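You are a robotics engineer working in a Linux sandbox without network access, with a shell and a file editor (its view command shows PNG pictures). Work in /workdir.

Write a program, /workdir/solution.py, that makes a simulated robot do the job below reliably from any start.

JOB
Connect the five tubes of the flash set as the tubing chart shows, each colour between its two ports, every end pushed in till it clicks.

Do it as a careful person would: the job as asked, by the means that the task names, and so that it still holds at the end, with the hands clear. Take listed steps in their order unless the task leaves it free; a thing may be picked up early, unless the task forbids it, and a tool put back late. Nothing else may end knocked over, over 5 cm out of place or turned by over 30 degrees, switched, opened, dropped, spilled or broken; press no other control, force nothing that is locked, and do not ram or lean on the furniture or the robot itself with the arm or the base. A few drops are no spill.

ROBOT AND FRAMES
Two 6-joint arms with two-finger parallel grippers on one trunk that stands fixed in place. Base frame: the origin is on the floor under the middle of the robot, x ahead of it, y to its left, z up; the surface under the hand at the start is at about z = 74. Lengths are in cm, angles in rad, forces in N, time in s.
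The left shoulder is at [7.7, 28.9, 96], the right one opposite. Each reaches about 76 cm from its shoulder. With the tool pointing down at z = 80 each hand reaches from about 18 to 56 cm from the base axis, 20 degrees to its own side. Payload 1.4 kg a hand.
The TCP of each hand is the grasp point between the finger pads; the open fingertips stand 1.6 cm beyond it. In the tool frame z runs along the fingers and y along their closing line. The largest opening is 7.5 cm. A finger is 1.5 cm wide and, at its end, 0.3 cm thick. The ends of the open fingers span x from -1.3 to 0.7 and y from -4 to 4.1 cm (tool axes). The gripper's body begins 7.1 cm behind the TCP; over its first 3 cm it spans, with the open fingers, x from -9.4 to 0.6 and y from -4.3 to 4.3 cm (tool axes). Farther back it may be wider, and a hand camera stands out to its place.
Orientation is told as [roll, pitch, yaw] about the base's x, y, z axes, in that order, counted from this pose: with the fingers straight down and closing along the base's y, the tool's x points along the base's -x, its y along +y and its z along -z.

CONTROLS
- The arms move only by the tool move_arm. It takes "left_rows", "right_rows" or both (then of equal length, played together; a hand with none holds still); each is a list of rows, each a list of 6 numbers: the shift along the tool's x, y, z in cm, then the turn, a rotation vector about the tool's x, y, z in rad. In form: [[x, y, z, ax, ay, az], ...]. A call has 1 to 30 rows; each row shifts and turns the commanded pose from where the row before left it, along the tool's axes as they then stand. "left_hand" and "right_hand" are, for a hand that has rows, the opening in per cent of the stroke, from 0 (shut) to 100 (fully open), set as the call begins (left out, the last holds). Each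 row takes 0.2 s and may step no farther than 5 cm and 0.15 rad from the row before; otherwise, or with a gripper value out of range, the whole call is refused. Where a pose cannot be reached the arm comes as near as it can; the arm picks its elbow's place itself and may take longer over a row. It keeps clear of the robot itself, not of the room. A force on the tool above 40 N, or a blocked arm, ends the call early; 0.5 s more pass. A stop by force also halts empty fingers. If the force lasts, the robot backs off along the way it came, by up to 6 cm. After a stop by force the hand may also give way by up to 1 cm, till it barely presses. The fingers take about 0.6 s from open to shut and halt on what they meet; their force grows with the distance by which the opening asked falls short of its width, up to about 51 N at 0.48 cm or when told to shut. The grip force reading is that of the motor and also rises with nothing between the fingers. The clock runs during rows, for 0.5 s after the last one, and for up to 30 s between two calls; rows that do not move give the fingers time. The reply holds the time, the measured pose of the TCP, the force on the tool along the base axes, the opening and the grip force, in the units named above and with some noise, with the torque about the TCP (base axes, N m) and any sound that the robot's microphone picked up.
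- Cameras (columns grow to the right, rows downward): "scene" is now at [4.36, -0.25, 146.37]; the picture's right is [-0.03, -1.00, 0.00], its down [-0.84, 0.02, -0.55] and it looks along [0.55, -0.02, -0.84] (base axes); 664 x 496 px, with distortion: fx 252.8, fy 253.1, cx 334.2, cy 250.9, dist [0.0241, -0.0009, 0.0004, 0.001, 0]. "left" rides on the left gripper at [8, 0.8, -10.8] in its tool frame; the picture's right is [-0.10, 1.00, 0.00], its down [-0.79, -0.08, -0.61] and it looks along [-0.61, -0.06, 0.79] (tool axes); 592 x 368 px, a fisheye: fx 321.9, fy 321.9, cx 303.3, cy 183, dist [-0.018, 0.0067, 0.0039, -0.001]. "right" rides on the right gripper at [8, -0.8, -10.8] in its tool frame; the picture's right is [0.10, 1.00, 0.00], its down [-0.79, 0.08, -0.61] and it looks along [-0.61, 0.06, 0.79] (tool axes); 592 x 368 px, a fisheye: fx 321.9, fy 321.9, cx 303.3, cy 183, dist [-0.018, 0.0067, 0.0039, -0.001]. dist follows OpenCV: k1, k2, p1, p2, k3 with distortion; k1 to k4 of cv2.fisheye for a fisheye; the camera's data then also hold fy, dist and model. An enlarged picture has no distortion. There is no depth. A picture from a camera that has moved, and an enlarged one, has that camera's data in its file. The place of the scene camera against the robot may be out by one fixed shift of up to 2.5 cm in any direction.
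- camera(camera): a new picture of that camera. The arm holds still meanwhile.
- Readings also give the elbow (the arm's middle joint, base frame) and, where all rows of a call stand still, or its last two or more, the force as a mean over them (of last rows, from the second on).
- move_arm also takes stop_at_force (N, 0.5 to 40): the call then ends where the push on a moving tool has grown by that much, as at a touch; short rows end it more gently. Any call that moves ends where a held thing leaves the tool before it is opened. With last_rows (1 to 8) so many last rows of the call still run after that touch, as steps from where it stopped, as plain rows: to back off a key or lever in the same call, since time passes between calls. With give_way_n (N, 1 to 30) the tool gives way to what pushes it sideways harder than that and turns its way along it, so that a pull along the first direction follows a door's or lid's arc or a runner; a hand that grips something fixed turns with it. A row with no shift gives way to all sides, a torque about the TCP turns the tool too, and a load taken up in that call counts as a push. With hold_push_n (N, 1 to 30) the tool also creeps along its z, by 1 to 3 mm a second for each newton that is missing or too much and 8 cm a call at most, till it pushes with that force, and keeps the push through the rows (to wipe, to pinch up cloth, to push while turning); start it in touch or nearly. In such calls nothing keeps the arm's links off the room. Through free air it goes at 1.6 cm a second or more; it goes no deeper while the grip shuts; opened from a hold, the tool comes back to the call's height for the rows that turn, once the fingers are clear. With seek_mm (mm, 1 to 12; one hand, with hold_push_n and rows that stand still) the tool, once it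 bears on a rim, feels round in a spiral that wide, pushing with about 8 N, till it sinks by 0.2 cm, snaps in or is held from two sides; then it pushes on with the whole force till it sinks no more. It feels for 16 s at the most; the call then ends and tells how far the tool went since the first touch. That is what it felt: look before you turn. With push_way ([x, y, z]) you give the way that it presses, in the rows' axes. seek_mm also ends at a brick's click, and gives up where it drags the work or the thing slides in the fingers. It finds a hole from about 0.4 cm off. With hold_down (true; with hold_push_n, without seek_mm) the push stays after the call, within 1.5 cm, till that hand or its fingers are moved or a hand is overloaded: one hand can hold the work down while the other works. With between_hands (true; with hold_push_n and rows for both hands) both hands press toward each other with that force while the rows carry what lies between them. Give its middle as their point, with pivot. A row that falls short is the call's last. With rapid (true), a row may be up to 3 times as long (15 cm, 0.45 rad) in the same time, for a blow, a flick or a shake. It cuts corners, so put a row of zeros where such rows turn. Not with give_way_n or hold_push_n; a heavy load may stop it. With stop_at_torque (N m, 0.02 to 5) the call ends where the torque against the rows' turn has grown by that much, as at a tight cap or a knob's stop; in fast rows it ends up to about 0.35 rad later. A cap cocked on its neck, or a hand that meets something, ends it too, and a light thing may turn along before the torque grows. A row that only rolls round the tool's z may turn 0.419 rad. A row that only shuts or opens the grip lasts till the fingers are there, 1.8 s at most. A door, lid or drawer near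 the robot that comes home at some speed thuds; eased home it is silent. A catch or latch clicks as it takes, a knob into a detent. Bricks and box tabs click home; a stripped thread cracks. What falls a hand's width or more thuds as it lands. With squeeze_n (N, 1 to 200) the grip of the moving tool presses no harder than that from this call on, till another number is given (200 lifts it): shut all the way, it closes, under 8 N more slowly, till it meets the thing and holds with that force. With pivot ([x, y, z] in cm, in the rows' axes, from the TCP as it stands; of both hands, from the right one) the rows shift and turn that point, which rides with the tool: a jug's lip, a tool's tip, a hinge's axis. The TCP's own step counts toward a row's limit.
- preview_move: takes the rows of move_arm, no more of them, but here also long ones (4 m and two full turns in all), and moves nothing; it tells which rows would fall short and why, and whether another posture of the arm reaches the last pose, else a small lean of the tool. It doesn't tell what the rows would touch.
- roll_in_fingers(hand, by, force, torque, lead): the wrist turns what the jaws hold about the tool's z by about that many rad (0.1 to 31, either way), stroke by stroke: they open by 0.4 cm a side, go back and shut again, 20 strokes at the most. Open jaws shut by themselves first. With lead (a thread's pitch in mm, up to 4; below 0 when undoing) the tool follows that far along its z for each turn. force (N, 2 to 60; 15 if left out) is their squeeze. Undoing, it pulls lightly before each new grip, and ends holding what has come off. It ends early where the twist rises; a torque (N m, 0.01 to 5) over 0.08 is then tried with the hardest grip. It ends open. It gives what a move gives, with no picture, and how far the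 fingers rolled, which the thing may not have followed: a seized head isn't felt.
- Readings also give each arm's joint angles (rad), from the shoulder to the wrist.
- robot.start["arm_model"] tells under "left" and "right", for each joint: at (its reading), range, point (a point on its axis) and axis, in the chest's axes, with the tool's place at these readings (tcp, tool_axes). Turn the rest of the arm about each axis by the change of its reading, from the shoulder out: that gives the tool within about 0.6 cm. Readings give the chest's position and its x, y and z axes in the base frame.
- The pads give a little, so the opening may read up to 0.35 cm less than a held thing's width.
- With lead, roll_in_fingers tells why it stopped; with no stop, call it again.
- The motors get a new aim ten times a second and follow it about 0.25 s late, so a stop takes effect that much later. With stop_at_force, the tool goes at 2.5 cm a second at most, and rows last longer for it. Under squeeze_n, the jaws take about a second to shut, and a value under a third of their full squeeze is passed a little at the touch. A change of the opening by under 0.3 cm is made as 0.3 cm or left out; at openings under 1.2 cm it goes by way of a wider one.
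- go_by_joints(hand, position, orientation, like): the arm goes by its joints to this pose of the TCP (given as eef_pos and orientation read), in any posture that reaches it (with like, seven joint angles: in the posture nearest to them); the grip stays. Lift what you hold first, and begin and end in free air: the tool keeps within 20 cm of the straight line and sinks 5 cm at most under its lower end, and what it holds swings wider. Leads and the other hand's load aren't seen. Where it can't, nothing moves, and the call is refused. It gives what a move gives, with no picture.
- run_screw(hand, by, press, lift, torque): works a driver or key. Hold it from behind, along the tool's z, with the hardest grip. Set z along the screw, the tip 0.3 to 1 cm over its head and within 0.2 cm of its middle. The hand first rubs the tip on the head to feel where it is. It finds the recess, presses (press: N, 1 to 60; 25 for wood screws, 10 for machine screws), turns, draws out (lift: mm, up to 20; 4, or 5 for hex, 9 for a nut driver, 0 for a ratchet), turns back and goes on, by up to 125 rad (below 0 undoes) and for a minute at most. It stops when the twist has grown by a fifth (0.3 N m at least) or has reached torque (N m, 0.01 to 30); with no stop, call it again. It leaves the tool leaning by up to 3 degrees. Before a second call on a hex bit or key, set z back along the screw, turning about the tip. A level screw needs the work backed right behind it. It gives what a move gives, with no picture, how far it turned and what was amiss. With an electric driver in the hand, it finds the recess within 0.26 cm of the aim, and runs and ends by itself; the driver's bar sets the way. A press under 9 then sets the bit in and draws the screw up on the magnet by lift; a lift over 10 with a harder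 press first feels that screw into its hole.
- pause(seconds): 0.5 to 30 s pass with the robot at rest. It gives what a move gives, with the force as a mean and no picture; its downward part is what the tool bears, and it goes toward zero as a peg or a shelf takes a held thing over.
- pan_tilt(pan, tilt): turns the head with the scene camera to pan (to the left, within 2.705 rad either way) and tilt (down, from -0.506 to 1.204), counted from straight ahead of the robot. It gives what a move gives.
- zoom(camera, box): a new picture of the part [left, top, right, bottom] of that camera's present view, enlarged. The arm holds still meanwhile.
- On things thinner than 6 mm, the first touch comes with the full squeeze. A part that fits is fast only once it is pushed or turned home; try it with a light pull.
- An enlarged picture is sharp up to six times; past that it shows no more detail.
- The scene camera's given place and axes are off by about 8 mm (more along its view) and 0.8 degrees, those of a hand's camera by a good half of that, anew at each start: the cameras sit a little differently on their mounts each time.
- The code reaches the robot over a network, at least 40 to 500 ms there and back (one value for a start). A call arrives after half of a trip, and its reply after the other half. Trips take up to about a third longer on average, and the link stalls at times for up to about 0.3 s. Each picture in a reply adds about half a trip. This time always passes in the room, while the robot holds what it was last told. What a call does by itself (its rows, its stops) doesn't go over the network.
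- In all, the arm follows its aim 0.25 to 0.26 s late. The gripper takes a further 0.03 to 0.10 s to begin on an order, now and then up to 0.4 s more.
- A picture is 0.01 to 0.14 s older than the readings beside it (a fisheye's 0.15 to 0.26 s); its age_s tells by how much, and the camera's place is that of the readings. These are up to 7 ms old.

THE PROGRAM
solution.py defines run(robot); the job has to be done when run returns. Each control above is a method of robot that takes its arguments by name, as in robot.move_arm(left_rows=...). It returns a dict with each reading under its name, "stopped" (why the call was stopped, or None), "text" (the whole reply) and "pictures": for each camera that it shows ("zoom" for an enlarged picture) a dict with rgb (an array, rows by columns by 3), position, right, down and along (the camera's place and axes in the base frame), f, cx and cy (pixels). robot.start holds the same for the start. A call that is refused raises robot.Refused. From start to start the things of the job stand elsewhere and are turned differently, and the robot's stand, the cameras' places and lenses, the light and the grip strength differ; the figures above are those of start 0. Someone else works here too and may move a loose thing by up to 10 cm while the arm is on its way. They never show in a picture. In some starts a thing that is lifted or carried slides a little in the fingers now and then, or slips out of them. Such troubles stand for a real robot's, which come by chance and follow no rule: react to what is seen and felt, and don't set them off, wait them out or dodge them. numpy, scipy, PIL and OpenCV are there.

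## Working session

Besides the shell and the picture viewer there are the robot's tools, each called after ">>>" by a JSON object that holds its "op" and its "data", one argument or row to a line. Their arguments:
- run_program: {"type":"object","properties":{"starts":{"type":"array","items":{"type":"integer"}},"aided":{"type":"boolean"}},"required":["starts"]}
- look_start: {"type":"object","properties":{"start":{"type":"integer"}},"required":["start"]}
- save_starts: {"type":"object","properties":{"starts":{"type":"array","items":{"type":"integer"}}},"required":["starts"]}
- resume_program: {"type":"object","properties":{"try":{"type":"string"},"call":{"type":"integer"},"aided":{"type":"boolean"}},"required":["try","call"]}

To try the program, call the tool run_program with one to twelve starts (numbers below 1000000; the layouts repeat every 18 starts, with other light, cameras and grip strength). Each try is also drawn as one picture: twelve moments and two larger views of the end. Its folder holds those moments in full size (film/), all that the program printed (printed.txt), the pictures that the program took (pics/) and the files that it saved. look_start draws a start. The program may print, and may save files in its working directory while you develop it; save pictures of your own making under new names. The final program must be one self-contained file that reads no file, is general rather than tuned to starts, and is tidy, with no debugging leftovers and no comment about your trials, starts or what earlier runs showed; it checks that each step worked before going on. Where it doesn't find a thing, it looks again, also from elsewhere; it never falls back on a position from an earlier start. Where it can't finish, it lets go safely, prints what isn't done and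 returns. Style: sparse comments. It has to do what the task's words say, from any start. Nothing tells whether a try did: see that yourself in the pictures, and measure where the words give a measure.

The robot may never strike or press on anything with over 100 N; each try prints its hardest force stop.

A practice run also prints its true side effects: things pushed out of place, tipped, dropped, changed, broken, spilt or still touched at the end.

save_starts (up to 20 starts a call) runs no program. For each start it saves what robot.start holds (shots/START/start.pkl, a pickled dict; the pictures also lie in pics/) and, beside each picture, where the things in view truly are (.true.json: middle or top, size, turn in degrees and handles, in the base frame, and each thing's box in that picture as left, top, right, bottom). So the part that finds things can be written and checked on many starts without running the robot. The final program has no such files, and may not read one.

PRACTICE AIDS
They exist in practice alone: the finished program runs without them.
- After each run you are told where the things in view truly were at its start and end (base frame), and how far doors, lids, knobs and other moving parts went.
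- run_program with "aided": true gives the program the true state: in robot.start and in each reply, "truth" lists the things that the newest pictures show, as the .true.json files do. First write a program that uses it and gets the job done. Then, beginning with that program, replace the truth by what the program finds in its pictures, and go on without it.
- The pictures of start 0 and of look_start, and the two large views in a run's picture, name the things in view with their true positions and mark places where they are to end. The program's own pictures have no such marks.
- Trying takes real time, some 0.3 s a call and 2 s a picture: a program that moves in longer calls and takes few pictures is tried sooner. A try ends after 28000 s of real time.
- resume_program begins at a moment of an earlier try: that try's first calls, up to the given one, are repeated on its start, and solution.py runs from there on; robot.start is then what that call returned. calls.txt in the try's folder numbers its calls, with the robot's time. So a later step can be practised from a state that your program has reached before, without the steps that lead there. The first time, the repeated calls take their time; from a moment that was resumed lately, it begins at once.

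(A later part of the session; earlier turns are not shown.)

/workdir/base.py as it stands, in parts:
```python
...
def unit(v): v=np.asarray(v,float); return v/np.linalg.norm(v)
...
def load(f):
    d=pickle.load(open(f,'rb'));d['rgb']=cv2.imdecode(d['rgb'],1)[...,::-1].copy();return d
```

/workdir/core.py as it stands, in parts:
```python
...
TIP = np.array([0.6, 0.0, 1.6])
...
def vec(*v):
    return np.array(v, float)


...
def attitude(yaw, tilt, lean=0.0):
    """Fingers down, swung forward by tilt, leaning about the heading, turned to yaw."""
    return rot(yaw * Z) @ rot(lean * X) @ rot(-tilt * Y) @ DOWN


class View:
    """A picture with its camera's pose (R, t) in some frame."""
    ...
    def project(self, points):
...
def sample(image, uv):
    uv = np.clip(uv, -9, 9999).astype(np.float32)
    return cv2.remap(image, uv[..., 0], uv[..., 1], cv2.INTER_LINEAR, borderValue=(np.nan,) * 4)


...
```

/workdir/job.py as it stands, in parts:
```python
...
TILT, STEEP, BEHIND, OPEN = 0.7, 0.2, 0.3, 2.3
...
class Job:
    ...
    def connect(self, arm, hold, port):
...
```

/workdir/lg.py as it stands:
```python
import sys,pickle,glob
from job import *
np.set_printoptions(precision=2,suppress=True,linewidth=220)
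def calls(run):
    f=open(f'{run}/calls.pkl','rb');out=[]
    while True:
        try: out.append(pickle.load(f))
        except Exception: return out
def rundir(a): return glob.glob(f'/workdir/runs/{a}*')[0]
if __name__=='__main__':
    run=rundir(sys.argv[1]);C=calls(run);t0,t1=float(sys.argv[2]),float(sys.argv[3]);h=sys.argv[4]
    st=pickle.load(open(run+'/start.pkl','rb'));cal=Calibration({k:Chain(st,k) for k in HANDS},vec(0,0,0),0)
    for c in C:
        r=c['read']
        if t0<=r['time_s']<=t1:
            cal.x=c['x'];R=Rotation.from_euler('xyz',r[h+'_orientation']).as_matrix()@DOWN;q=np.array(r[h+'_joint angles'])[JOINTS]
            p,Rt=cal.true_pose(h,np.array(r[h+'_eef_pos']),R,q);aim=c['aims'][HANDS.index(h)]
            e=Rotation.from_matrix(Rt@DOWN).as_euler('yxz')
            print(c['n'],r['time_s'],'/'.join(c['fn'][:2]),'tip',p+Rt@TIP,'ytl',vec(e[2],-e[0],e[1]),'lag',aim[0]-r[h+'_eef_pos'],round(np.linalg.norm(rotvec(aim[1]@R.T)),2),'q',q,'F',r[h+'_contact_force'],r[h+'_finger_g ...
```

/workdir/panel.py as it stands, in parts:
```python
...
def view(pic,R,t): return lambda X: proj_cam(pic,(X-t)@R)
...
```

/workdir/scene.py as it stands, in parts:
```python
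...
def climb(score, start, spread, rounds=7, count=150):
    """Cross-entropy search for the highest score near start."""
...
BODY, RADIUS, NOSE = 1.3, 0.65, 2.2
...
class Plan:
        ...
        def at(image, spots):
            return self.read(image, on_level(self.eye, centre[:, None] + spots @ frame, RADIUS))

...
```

View /workdir/tmp/m.png

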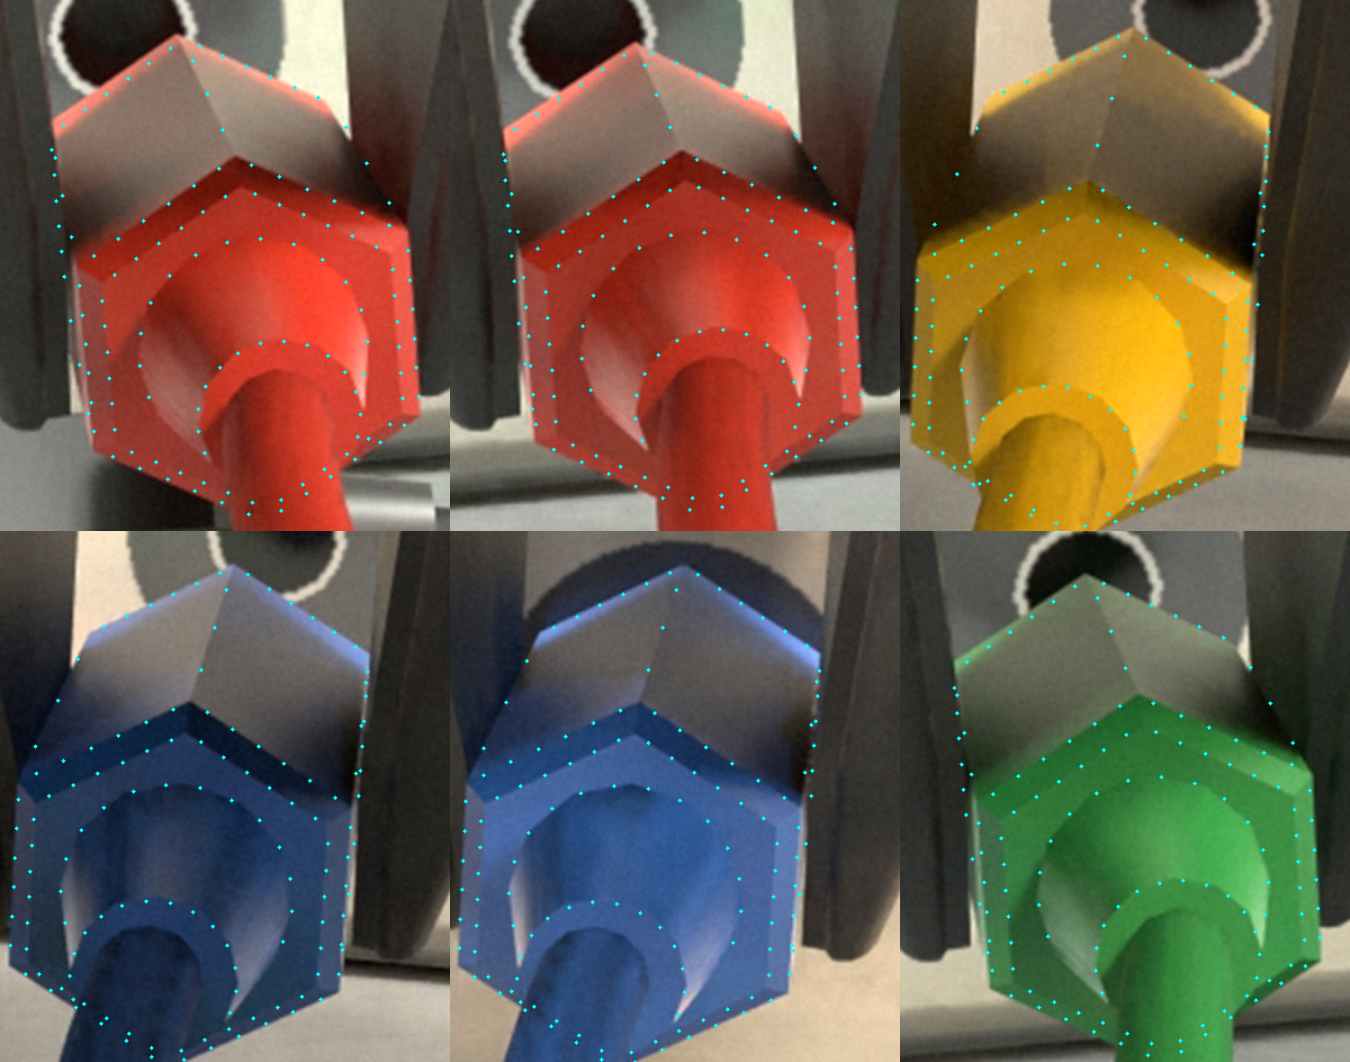

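```bash
cd /workdir; cat > held.py <<'E'
from scene import *


def plug_edges():
    """Spots on the edges that a plug shows from behind, their directions, and the normals of the faces there."""
    a = np.arange(7) * np.pi / 3
    corner = np.c_[0 * a, np.sin(a), np.cos(a)]
    flat = unit(corner[:-1] + corner[1:])
    edges = []
    for k in range(6):
        for s in np.linspace(0.1, 0.9, 5):
            spot, way = (1 - s) * corner[k] + s * corner[k + 1], corner[k + 1] - corner[k]
            edges += [(0.75 * spot + 1.18 * X, way, flat[k], flat[k]), (0.75 * spot - 1.18 * X, way, flat[k], -X),
                      (0.66 * spot - BODY * X, way, -X, -X)]
        edges += [(0.75 * corner[k] + u * X, X, flat[k - 1], flat[k]) for u in (-0.7, 0, 0.7)]
    for b in np.linspace(-1.9, 1.9, 12):
        out = vec(0, np.sin(b), np.cos(b))
        edges += [(r * out - u * X, np.cross(X, out), -X, -X) for u, r in ((BODY, 0.45), (2.22, 0.3))]
    return [np.array(part) for part in zip(*edges)]


EDGES = plug_edges()


def edge_strengths(view, blurs):
    light = cv2.GaussianBlur(np.log(view.rgb.astype(np.float32) + 12), (0, 0), 1.3)
    gx, gy = cv2.Sobel(light, -1, 1, 0), cv2.Sobel(light, -1, 0, 1)
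    tensor = np.dstack([(gx * gx).sum(2), (gx * gy).sum(2), (gy * gy).sum(2)])
    power = tensor[..., :1] + tensor[..., 2:]
    return [cv2.GaussianBlur(tensor / (power + 4 * np.median(power) + 1e-6), (0, 0), blur) for blur in blurs]


def fit_held(view, centre, axes):
    """The middle and the axis of a plug seen from close behind, near the given pose, and how well they fit."""
    points, ways, *faces = EDGES
    rear = centre - BODY * axes[:, 0]
    shifts = np.array([unit(rear - view.t), axes[:, 1], axes[:, 2]])

    def place(x):
        R = axes @ Rotation.from_euler("xyz", x[:, 3:]).as_matrix()
        return rear + x[:, :3] @ shifts + BODY * R[:, :, 0], R

    def score(image, x):
        middle, R = place(x)
        spots = middle[:, None] + points @ R.transpose(0, 2, 1)
        uv = view.project(spots)
        dx, dy = unit(view.project(spots + 0.01 * ways @ R.transpose(0, 2, 1)) - uv).transpose(2, 0, 1)
        xx, xy, yy = np.nan_to_num(sample(image, uv)).transpose(2, 0, 1)
        along = ((xx - yy) * (dy * dy - dx * dx) - 4 * xy * dx * dy) / (xx + yy + 0.5)
        eye = (view.t - middle)[:, None] @ R - points
        return (along * (np.maximum(*[(eye * face).sum(-1) for face in faces]) > 0)).sum(1) / 100

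    coarse, medium, fine = [partial(score, image) for image in edge_strengths(view, (9, 4, 1.8))]
    spread, fits = vec(0.4, 0.05, 0.22, 0.2, 0.08, 0.03), []
    outline = climb(coarse, np.zeros(6), spread, 6, 300)[0]
    for pitch in np.linspace(-0.2, 0.25, 6):
        x = climb(medium, np.r_[outline[:4], pitch, 0], spread * (1, 0.5, 0.3, 0.3, 0.4, 0.5), 5, 120)[0]
        fits.append(climb(fine, x, 0.15 * spread, 5, 100))
    x, value = max(fits, key=lambda fit: fit[1])
    middle, R = place(x[None])
    return middle[0], R[0, :, 0], value
E
cat > t14.py <<'E'
import glob,sys,time
from job import *
from held import *
from base import load
np.set_printoptions(precision=2,suppress=True,linewidth=220)
fs=sorted(glob.glob(f'/workdir/runs/{sys.argv[1]}*/k/*connect.pkl'))
D=[(f,load(f)) for f in fs];D=[(f,d) for f,d in D if d['f']>1500]
for f,d in D:
    v=View(d).at(*d['mount']);axes=attitude(0,0.7).T;c=TIP+axes@vec(BEHIND,0,0.5);t0=time.time()
    line=f.split('/')[-1][:10]
    for off in (vec(0,0,0),vec(.6,0,.3),vec(-.6,.05,-.25)):
        m,a,val=fit_held(v,c+axes@off,axes);a=a@axes
        line+=f' | {(m-c)@axes} p {-np.degrees(a[2]):5.1f} y {np.degrees(a[1]):4.1f} {val:.2f}'
    print(line,round(time.time()-t0,1))
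E
python t14.py 009
```

```text
0052_left_ | [ 0.11 -0.04 -0.02] p  -0.3 y -0.4 0.49 | [ 0.13 -0.04 -0.03] p  -0.3 y -0.4 0.49 | [ 0.12 -0.04 -0.02] p  -0.4 y -0.4 0.49 1.6
0065_left_ | [-0.07 -0.03  0.02] p  -1.9 y -1.0 0.50 | [-0.08 -0.03  0.02] p  -1.9 y -1.1 0.50 | [-0.08 -0.03  0.02] p  -1.9 y -1.0 0.50 1.6
0083_left_ | [ 0.18 -0.03 -0.04] p   0.9 y -1.2 0.51 | [ 0.17 -0.03 -0.04] p   0.9 y -1.1 0.51 | [ 0.19 -0.03 -0.04] p   0.9 y -1.1 0.51 1.6
0096_left_ | [ 0.04 -0.03 -0.01] p  -0.4 y -1.0 0.51 | [ 0.06 -0.03 -0.01] p  -0.3 y -1.0 0.51 | [ 0.07 -0.03 -0.02] p  -0.3 y -1.0 0.51 1.6
0114_right | [ 0.05  0.04 -0.03] p  -0.1 y  0.1 0.51 | [ 0.04  0.04 -0.03] p   0.0 y  0.1 0.51 | [ 0.06  0.04 -0.03] p  -0.0 y  0.1 0.51 1.6
0127_right | [ 0.01  0.04 -0.  ] p  -1.2 y  0.0 0.53 | [-0.    0.04  0.  ] p  -1.3 y  0.0 0.53 | [ 0.01  0.04 -0.  ] p  -1.2 y  0.0 0.53 1.4
0143_right | [-0.34  0.04 -0.01] p   1.1 y -0.2 0.52 | [-0.33  0.04 -0.02] p   1.1 y -0.3 0.52 | [-0.32  0.04 -0.02] p   1.1 y -0.3 0.52 1.2
0156_right | [-0.31  0.04 -0.02] p   1.0 y -0.0 0.53 | [-0.31  0.04 -0.02] p   1.0 y -0.1 0.53 | [-0.32  0.04 -0.02] p   1.0 y -0.1 0.53 1.1
0174_right | [ 0.02  0.04 -0.01] p   1.3 y  0.2 0.52 | [ 0.01  0.04 -0.01] p   1.3 y  0.3 0.52 | [ 0.03  0.04 -0.02] p   1.3 y  0.3 0.52 1.1
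0187_right | [-0.04  0.04  0.01] p   1.3 y  0.1 0.52 | [-0.04  0.04  0.  ] p   1.4 y  0.1 0.52 | [-0.03  0.04  0.  ] p   1.4 y  0.1 0.52 1.1
0227_left_ | [-0.05 -0.03 -0.02] p  -0.2 y -0.8 0.48 | [-0.03 -0.03 -0.02] p  -0.2 y -0.8 0.48 | [-0.06 -0.03 -0.02] p  -0.1 y -0.8 0.48 1.1
0239_left_ | [-0.05 -0.03 -0.02] p  -0.5 y -0.8 0.48 | [-0.07 -0.03 -0.01] p  -0.5 y -0.7 0.48 | [-0.06 -0.03 -0.02] p  -0.5 y -0.8 0.48 1.1
0264_right | [-0.63  0.03 -0.03] p   2.4 y -0.1 0.48 | [ 0.56 -0.07  1.19] p  -7.2 y -0.9 0.23 | [-0.62  0.03 -0.03] p   2.4 y -0.1 0.48 1.1
0482_right | [-0.09  0.05  0.2 ] p   8.5 y  0.2 0.41 | [-0.1   0.05  0.2 ] p   8.6 y  0.4 0.41 | [-0.25  0.1  -0.56] p  -9.1 y -3.5 0.14 1.5
0530_right | [-0.17  0.05  0.16] p   9.1 y -0.3 0.47 | [-0.17  0.05  0.16] p   9.1 y -0.4 0.47 | [-0.17  0.05  0.16] p   9.1 y -0.4 0.47 1.3
0655_right | [-0.04  0.04  0.04] p  -0.7 y -0.5 0.48 | [-0.03  0.04  0.04] p  -0.7 y -0.5 0.48 | [-0.03  0.04  0.04] p  -0.8 y -0.5 0.48 1.1
0798_right | [-0.12  0.05 -0.  ] p   1.7 y  0.3 0.42 | [-0.12  0.05  0.  ] p   1.6 y  0.3 0.42 | [-0.14  0.05  0.  ] p   1.7 y  0.4 0.42 1.4
0832_right | [-0.18  0.05 -0.05] p   0.3 y -0.5 0.47 | [ 0.72 -0.07  0.67] p  19.6 y  0.1 0.29 | [-0.17  0.05 -0.06] p   0.3 y -0.5 0.47 1.5
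0845_right | [-0.24  0.04 -0.05] p   2.2 y -0.0 0.49 | [-0.23  0.04 -0.05] p   2.2 y -0.1 0.49 | [-0.23  0.04 -0.05] p   2.2 y  0.0 0.49 1.5
0862_right | [-0.16  0.03  0.16] p  10.4 y  0.0 0.44 | [-0.13  0.04  0.15] p  10.5 y  0.1 0.44 | [-0.12  0.04  0.15] p  10.5 y  0.2 0.44 1.5
0957_right | [ 0.11  0.04 -0.08] p   1.9 y  0.2 0.48 | [ 0.13  0.04 -0.09] p   1.8 y  0.2 0.48 | [ 0.12  0.04 -0.09] p   1.9 y  0.2 0.48 1.5
1049_right | [-0.02  0.04  0.05] p   5.7 y  0.4 0.50 | [-0.04  0.04  0.05] p   5.8 y  0.4 0.50 | [-0.02  0.04  0.05] p   5.7 y  0.4 0.50 1.6
1160_right | [0.01 0.05 0.08] p   7.2 y  0.3 0.50 | [-0.01  0.05  0.08] p   7.2 y  0.3 0.50 | [-0.02  0.04  0.09] p   7.3 y  0.2 0.50 1.5
1265_right | [0.09 0.05 0.07] p   6.7 y -0.3 0.49 | [0.07 0.05 0.07] p   6.7 y -0.2 0.49 | [0.07 0.05 0.07] p   6.7 y -0.2 0.49 1.6
```

```bash
cd /workdir; python - <<'E'
from lg import *
C=calls(rundir('009'))
for c in C:
    if c['name']=='move_arm' and c['read']['stopped']: print(c['n'],c['read']['time_s'],c['fn'][:2],c['read']['stopped'][:80])
E
python lg.py 009 905 936 right | cut -c1-230; sed -n '480,484p' runs/009_start4/calls.txt | cut -c1-300
```

```text
196 352.0 ['take', 'shift'] stopped in row 3 (right hand): the force on the tool passed its limit at 53 N (t
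246 456.2 ['approach', 'take'] stopped in row 10 (right hand): the force on the tool passed its limit at 108 N 
391 734.5 ['take', 'connect'] stopped in row 1 (right hand): the force on the tool passed its limit at 40 N (t
406 759.3 ['take', 'connect'] stopped in row 1 (right hand): the force on the tool passed its limit at 40 N (t
419 784.3 ['rake', 'run'] stopped in row 8 (left hand): the force on the tool passed its limit at 46 N (th
496 935.9 ['push', 'connect'] stopped in row 6 (right hand): the arm was blocked; the commanded pose is now th
781 1459.4 ['take', 'connect'] stopped in row 1 (right hand): the force on the tool passed its limit at 40 N (t
813 1513.8 ['push', 'connect'] stopped in row 6 (right hand): the arm was blocked; the commanded pose is now th
479 907.3 carry/connect tip [ -6.56 -49.39   4.71] ytl [0.   0.68 0.  ] lag [ 1.03 -0.22 -0.18] 0.02 q [ 0.1   0.19  2.55 -0.36  1.64  0.02] F [0.6, 1.2, -1.5] 1.22  
480 909.2 connect/run tip [ -5.67 -49.36   2.07] ytl [0.   0.68 0.  ] lag [ 1.13 -0.25 -0.09] 0.02 q [ 0.1   0.33  2.53 -0.49  1.64  0.02] F [-1.1, 0.1, 0.7] 1.22  
481 909.2 connect/run tip [ -5.67 -49.36   2.07] ytl [0.   0.68 0.  ] lag [ 1.13 -0.25 -0.09] 0.02 q [ 0.1   0.33  2.53 -0.49  1.64  0.02] F [-1.1, 0.1, 0.7] 1.22  
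482 909.2 connect/run tip [ -5.67 -49.32   2.06] ytl [0.   0.68 0.  ] lag [ 1.13 -0.25 -0.09] 0.02 q [ 0.1   0.33  2.53 -0.49  1.64  0.02] F [-1.1, 0.1, 0.7] 1.22  
483 912.4 connect/run tip [ -3.97 -49.41   2.13] ytl [0.   0.69 0.  ] lag [ 0.94 -0.21 -0.16] 0.01 q [ 0.09  0.37  2.47 -0.47  1.63  0.02] F [-0.6, 1.1, 0.1] 1.22  
484 913.6 connect/run tip [ -3.51 -49.57   1.85] ytl [-0.    0.69  0.  ] lag [ 1.24 -0.2  -0.03] 0.02 q [ 0.08  0.39  2.46 -0.48  1.63  0.01] F [-1.0, 0.1, 1.0] 1.22  
485 914.9 connect/run tip [ -2.98 -49.59   2.  ] ytl [-0.   0.7  0. ] lag [ 1.13 -0.21 -0.12] 0.02 q [ 0.08  0.4   2.44 -0.48  1.63  0.01] F [-1.0, 0.2, 1.1] 1.22  
486 916.5 push/connect tip [ -2.33 -49.59   1.93] ytl [-0.   0.7  0. ] lag [ 1.08 -0.22 -0.06] 0.02 q [ 0.08  0.41  2.42 -0.48  1.63  0.01] F [-2.0, -0.3, 0.8] 1.22  
487 918.4 push/connect tip [ -2.27 -49.66   1.89] ytl [0.01 0.69 0.  ] lag [ 1.86 -0.15  0.53] 0.06 q [ 0.08  0.42  2.4  -0.46  1.62  0.  ] F [-4.9, 1.1, 1.2] 1.22  
488 920.2 push/connect tip [ -2.24 -49.55   1.8 ] ytl [ 0.01  0.7  -0.  ] lag [ 2.6  -0.29  1.18] 0.09 q [ 0.08  0.42  2.4  -0.47  1.63  0.  ] F [-5.0, 0.0, -0.1] 1.22  
489 922.1 push/connect tip [ -2.13 -49.62   1.79] ytl [ 0.    0.69 -0.  ] lag [ 3.36 -0.21  1.91] 0.13 q [ 0.08  0.42  2.4  -0.46  1.63  0.01] F [-8.7, -0.3, 0.6] 1.22  
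490 924.1 push/connect tip [ -2.07 -49.69   1.8 ] ytl [ 0.    0.69 -0.01] lag [ 4.22 -0.14  2.67] 0.18 q [ 0.08  0.43  2.39 -0.45  1.63  0.  ] F [-9.9, 0.6, 1.8] 1.22  
491 926.0 push/connect tip [ -1.99 -49.72   1.74] ytl [ 0.    0.69 -0.01] lag [ 5.02 -0.11  3.52] 0.22 q [ 0.08  0.43  2.39 -0.46  1.63  0.  ] F [-12.4, -0.1, 3.6] 1.22  
492 927.8 push/connect tip [ -1.93 -49.71   1.71] ytl [ 0.    0.69 -0.01] lag [ 5.79 -0.14  4.39] 0.26 q [ 0.08  0.43  2.38 -0.45  1.63  0.  ] F [-16.6, -0.2, 4.4] 1.22  
493 929.9 push/connect tip [ -1.83 -49.73   1.7 ] ytl [ 0.    0.68 -0.01] lag [ 6.53 -0.13  5.24] 0.31 q [ 0.08  0.44  2.37 -0.44  1.63  0.  ] F [-20.9, 0.9, 4.9] 1.22  
494 931.9 push/connect tip [ -1.8  -49.73   1.72] ytl [ 0.    0.68 -0.01] lag [ 7.33 -0.15  6.1 ] 0.36 q [ 0.08  0.44  2.37 -0.43  1.63  0.  ] F [-21.4, 0.2, 5.6] 1.22  
495 933.8 push/connect tip [ -1.7  -49.71   1.7 ] ytl [-0.    0.68 -0.01] lag [ 7.97 -0.18  7.03] 0.4 q [ 0.08  0.44  2.36 -0.42  1.64  0.  ] F [-23.6, -0.8, 7.6] 1.22  
496 935.9 push/connect tip [ -2.67 -49.67   0.95] ytl [ 0.    0.63 -0.01] lag [ 9.61 -0.21  8.78] 0.49 q [ 0.08  0.45  2.36 -0.38  1.63  0.  ] F [0.3, 0.4, -1.2] 1.18  stopped in row 6 (right hand): the arm was blocked; the comman
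480 909.2 s move_arm
481 909.5 s zoom
482 910.3 s zoom
483 912.4 s move_arm
484 913.6 s move_arm
```

```bash
cd /workdir; for r in "100 118 left" "154 172 left" "208 228 right" "260 279 right" "316 335 right" "425 443 left" "1770 1792 right"; do python lg.py 009 $r | grep push | cut -c1-200 | awk 'NR==1||NR>=4' | sed 's/push.connect//; s/q \[[^]]*\]//'; echo; done
```

```text
57 102.3  tip [-2.62  0.02  1.95] ytl [0.  0.7 0. ] lag [ 0.15 -0.06  0.09] 0.01  F [-5.7, 0.6, 5.1] 1.34  
60 108.0  tip [-2.14  0.19  2.12] ytl [0.   0.7  0.01] lag [ 2.33 -0.52  1.67] 0.11  F [-8.9, 0.9, 0.0] 1.34  
61 110.1  tip [-1.87  0.17  2.12] ytl [0.   0.7  0.01] lag [ 3.08 -0.58  2.4 ] 0.16  F [-12.5, 1.6, 4.5] 1.34  
62 112.2  tip [-1.53  0.19  2.19] ytl [0.01 0.7  0.01] lag [ 3.86 -0.7   3.08] 0.19  F [-9.5, 1.0, -0.3] 1.34  
63 114.2  tip [-1.29  0.25  2.18] ytl [0.   0.69 0.01] lag [ 4.73 -0.85  3.9 ] 0.24  F [-20.5, 0.2, 7.7] 1.34 snap 
64 116.8  tip [-1.67  0.21  2.02] ytl [-0.01  0.69 -0.  ] lag [ 0.11 -0.    0.3 ] 0.01  F [-0.7, -1.1, 1.9] 1.34  

88 156.5  tip [ -2.56 -12.77   2.03] ytl [-0.    0.69  0.01] lag [ 0.09 -0.11  0.12] 0.01  F [-3.7, 0.9, 2.6] 1.34  
91 161.9  tip [ -2.15 -12.62   2.2 ] ytl [0.01 0.7  0.01] lag [ 1.99 -0.6   1.49] 0.1  F [-4.3, -1.0, 0.0] 1.34  
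92 163.7  tip [ -1.93 -12.6    2.25] ytl [0.01 0.7  0.01] lag [ 2.74 -0.73  2.07] 0.14  F [-11.6, 0.9, 0.0] 1.34  
93 165.8  tip [ -1.75 -12.53   2.27] ytl [0.   0.7  0.01] lag [ 3.57 -0.87  2.72] 0.19  F [-14.9, 1.2, 4.5] 1.34  
94 167.6  tip [ -1.32 -12.56   2.33] ytl [0.01 0.7  0.01] lag [ 4.07 -0.92  3.34] 0.22  F [-14.6, 3.0, 0.1] 1.34 snap 
95 170.1  tip [ -1.66 -12.68   2.15] ytl [ 0.    0.69 -0.  ] lag [-0.01  0.12  0.31] 0.01  F [1.7, -1.0, -3.7] 1.34  

119 211.9  tip [ -2.53 -23.94   1.98] ytl [-0.    0.69 -0.01] lag [ 0.15  0.08 -0.12] 0.01  F [-2.2, -0.9, 1.1] 1.34  
122 217.0  tip [ -1.94 -24.13   2.15] ytl [-0.01  0.7  -0.  ] lag [1.71 0.32 1.06] 0.09  F [-8.5, -1.4, 0.0] 1.34  
123 218.9  tip [ -1.75 -24.2    2.15] ytl [-0.01  0.7  -0.01] lag [2.49 0.35 1.64] 0.13  F [-10.5, 1.7, 3.3] 1.34  
124 220.8  tip [ -1.56 -24.26   2.2 ] ytl [-0.01  0.7  -0.01] lag [3.2  0.38 2.18] 0.17  F [-13.5, 1.2, 4.8] 1.34  
125 222.6  tip [ -1.14 -24.26   2.26] ytl [-0.01  0.7  -0.01] lag [3.66 0.35 2.72] 0.2  F [-14.4, -0.8, 1.9] 1.34 snap 
126 225.1  tip [ -1.54 -23.94   2.12] ytl [0.   0.7  0.01] lag [ 0.02 -0.29  0.04] 0.01  F [1.3, 0.7, -0.5] 1.34  

148 263.7  tip [ -2.5  -44.06   2.03] ytl [-0.   0.7 -0. ] lag [ 0.08 -0.06 -0.04] 0.01  F [-1.3, -0.7, 0.2] 1.34  
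151 269.5  tip [ -1.64 -44.22   2.29] ytl [-0.    0.7  -0.01] lag [1.98 0.19 1.46] 0.1  F [-10.0, -0.8, 4.3] 1.34  
152 271.6  tip [ -1.53 -44.22   2.34] ytl [-0.    0.7  -0.01] lag [2.91 0.22 2.14] 0.14  F [-12.8, -1.4, 6.2] 1.34  
153 273.4  tip [ -1.41 -44.26   2.39] ytl [-0.   0.7 -0. ] lag [3.68 0.31 2.85] 0.18  F [-13.7, 0.4, 4.5] 1.34  
154 275.3  tip [ -0.92 -44.28   2.47] ytl [-0.01  0.71 -0.  ] lag [4.1  0.32 3.55] 0.21  F [-10.7, 0.3, 0.8] 1.34 snap 
155 277.9  tip [ -1.26 -44.02   2.39] ytl [0.01 0.69 0.01] lag [ 0.02 -0.25  0.1 ] 0.01  F [6.6, 1.2, -11.3] 1.34  

179 318.9  tip [-2.34 -5.49  2.13] ytl [-0.    0.7   0.01] lag [ 0.17 -0.06 -0.19] 0.01  F [-2.7, -3.0, 0.5] 1.34  
182 324.5  tip [-1.58 -5.72  2.21] ytl [-0.01  0.71  0.  ] lag [ 2.1  -0.28  0.85] 0.09  F [-4.1, 4.5, 2.1] 1.34  
183 326.6  tip [-1.32 -5.84  2.24] ytl [-0.   0.7 -0. ] lag [ 2.93 -0.36  1.28] 0.14  F [-13.7, -2.7, 1.1] 1.34  
184 328.4  tip [-1.02 -5.87  2.31] ytl [-0.01  0.69 -0.  ] lag [ 3.7  -0.54  1.69] 0.17  F [-16.4, -3.3, 0.2] 1.34  
185 330.5  tip [-0.49 -5.81  2.31] ytl [-0.01  0.7   0.01] lag [ 4.26 -0.82  2.15] 0.2  F [-14.2, 5.0, 3.1] 1.34 snap 
186 333.1  tip [-1.25 -5.42  2.12] ytl [0.   0.69 0.01] lag [ 0.62 -0.41 -0.03] 0.02  F [-5.6, -4.9, 0.8] 1.34  

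231 426.8  tip [ -2.37 -31.07   2.04] ytl [ 0.   0.7 -0. ] lag [-0.34 -0.27  0.04] 0.01  F [-2.1, 2.0, 1.3] 1.34  
234 432.4  tip [ -1.84 -30.75   2.2 ] ytl [0.  0.7 0. ] lag [ 1.68 -0.6   1.15] 0.1  F [-4.3, -1.6, 0.2] 1.34  
235 434.2  tip [ -1.61 -30.66   2.22] ytl [0.  0.7 0. ] lag [ 2.43 -0.66  1.64] 0.14  F [-11.2, -0.8, 0.4] 1.34  
236 436.1  tip [ -1.42 -30.57   2.2 ] ytl [0.   0.69 0.01] lag [ 3.23 -0.68  2.21] 0.18  F [-15.0, 1.3, 3.4] 1.34  
237 437.9  tip [ -0.99 -30.57   2.26] ytl [0.01 0.7  0.  ] lag [ 3.8  -0.64  2.7 ] 0.21  F [-13.9, -1.6, 1.5] 1.34 snap 
238 440.4  tip [ -1.44 -30.87   2.19] ytl [-0.01  0.7  -0.02] lag [-0.17 -0.08  0.19] 0.02  F [2.7, -3.8, -3.2] 1.34  

961 1771.0  tip [ -2.5  -36.64   1.95] ytl [-0.    0.69 -0.  ] lag [0.48 0.03 0.45] 0.02  F [-2.8, -0.5, 1.2] 1.34  
964 1776.6  tip [ -2.27 -36.8    2.06] ytl [-0.    0.69 -0.01] lag [2.66 0.33 2.16] 0.13  F [-12.9, 0.4, 7.4] 1.34  
965 1778.7  tip [ -2.79 -36.88   1.78] ytl [ 0.    0.69 -0.01] lag [0.09 0.04 0.28] 0.02  F [-0.9, -1.2, 0.0] 1.34  
970 1786.0  tip [ -2.66 -36.78   2.2 ] ytl [-0.    0.69 -0.01] lag [-0.03  0.06  0.16] 0.03  F [-1.1, -1.0, 0.6] 1.34  
971 1787.6  tip [ -2.49 -36.61   2.29] ytl [-0.   0.7  0. ] lag [ 0.25 -0.02  0.52] 0.02  F [-0.6, 0.3, -1.9] 1.34  
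972 1789.5  tip [ -2.37 -36.77   2.4 ] ytl [-0.    0.69 -0.  ] lag [0.92 0.18 0.91] 0.04  F [-1.3, 1.1, -2.1] 1.34  
973 1791.3  tip [ -2.27 -36.81   2.41] ytl [-0.01  0.7   0.  ] lag [1.73 0.29 1.54] 0.08  F [-3.6, 0.4, -3.0] 1.34  
```

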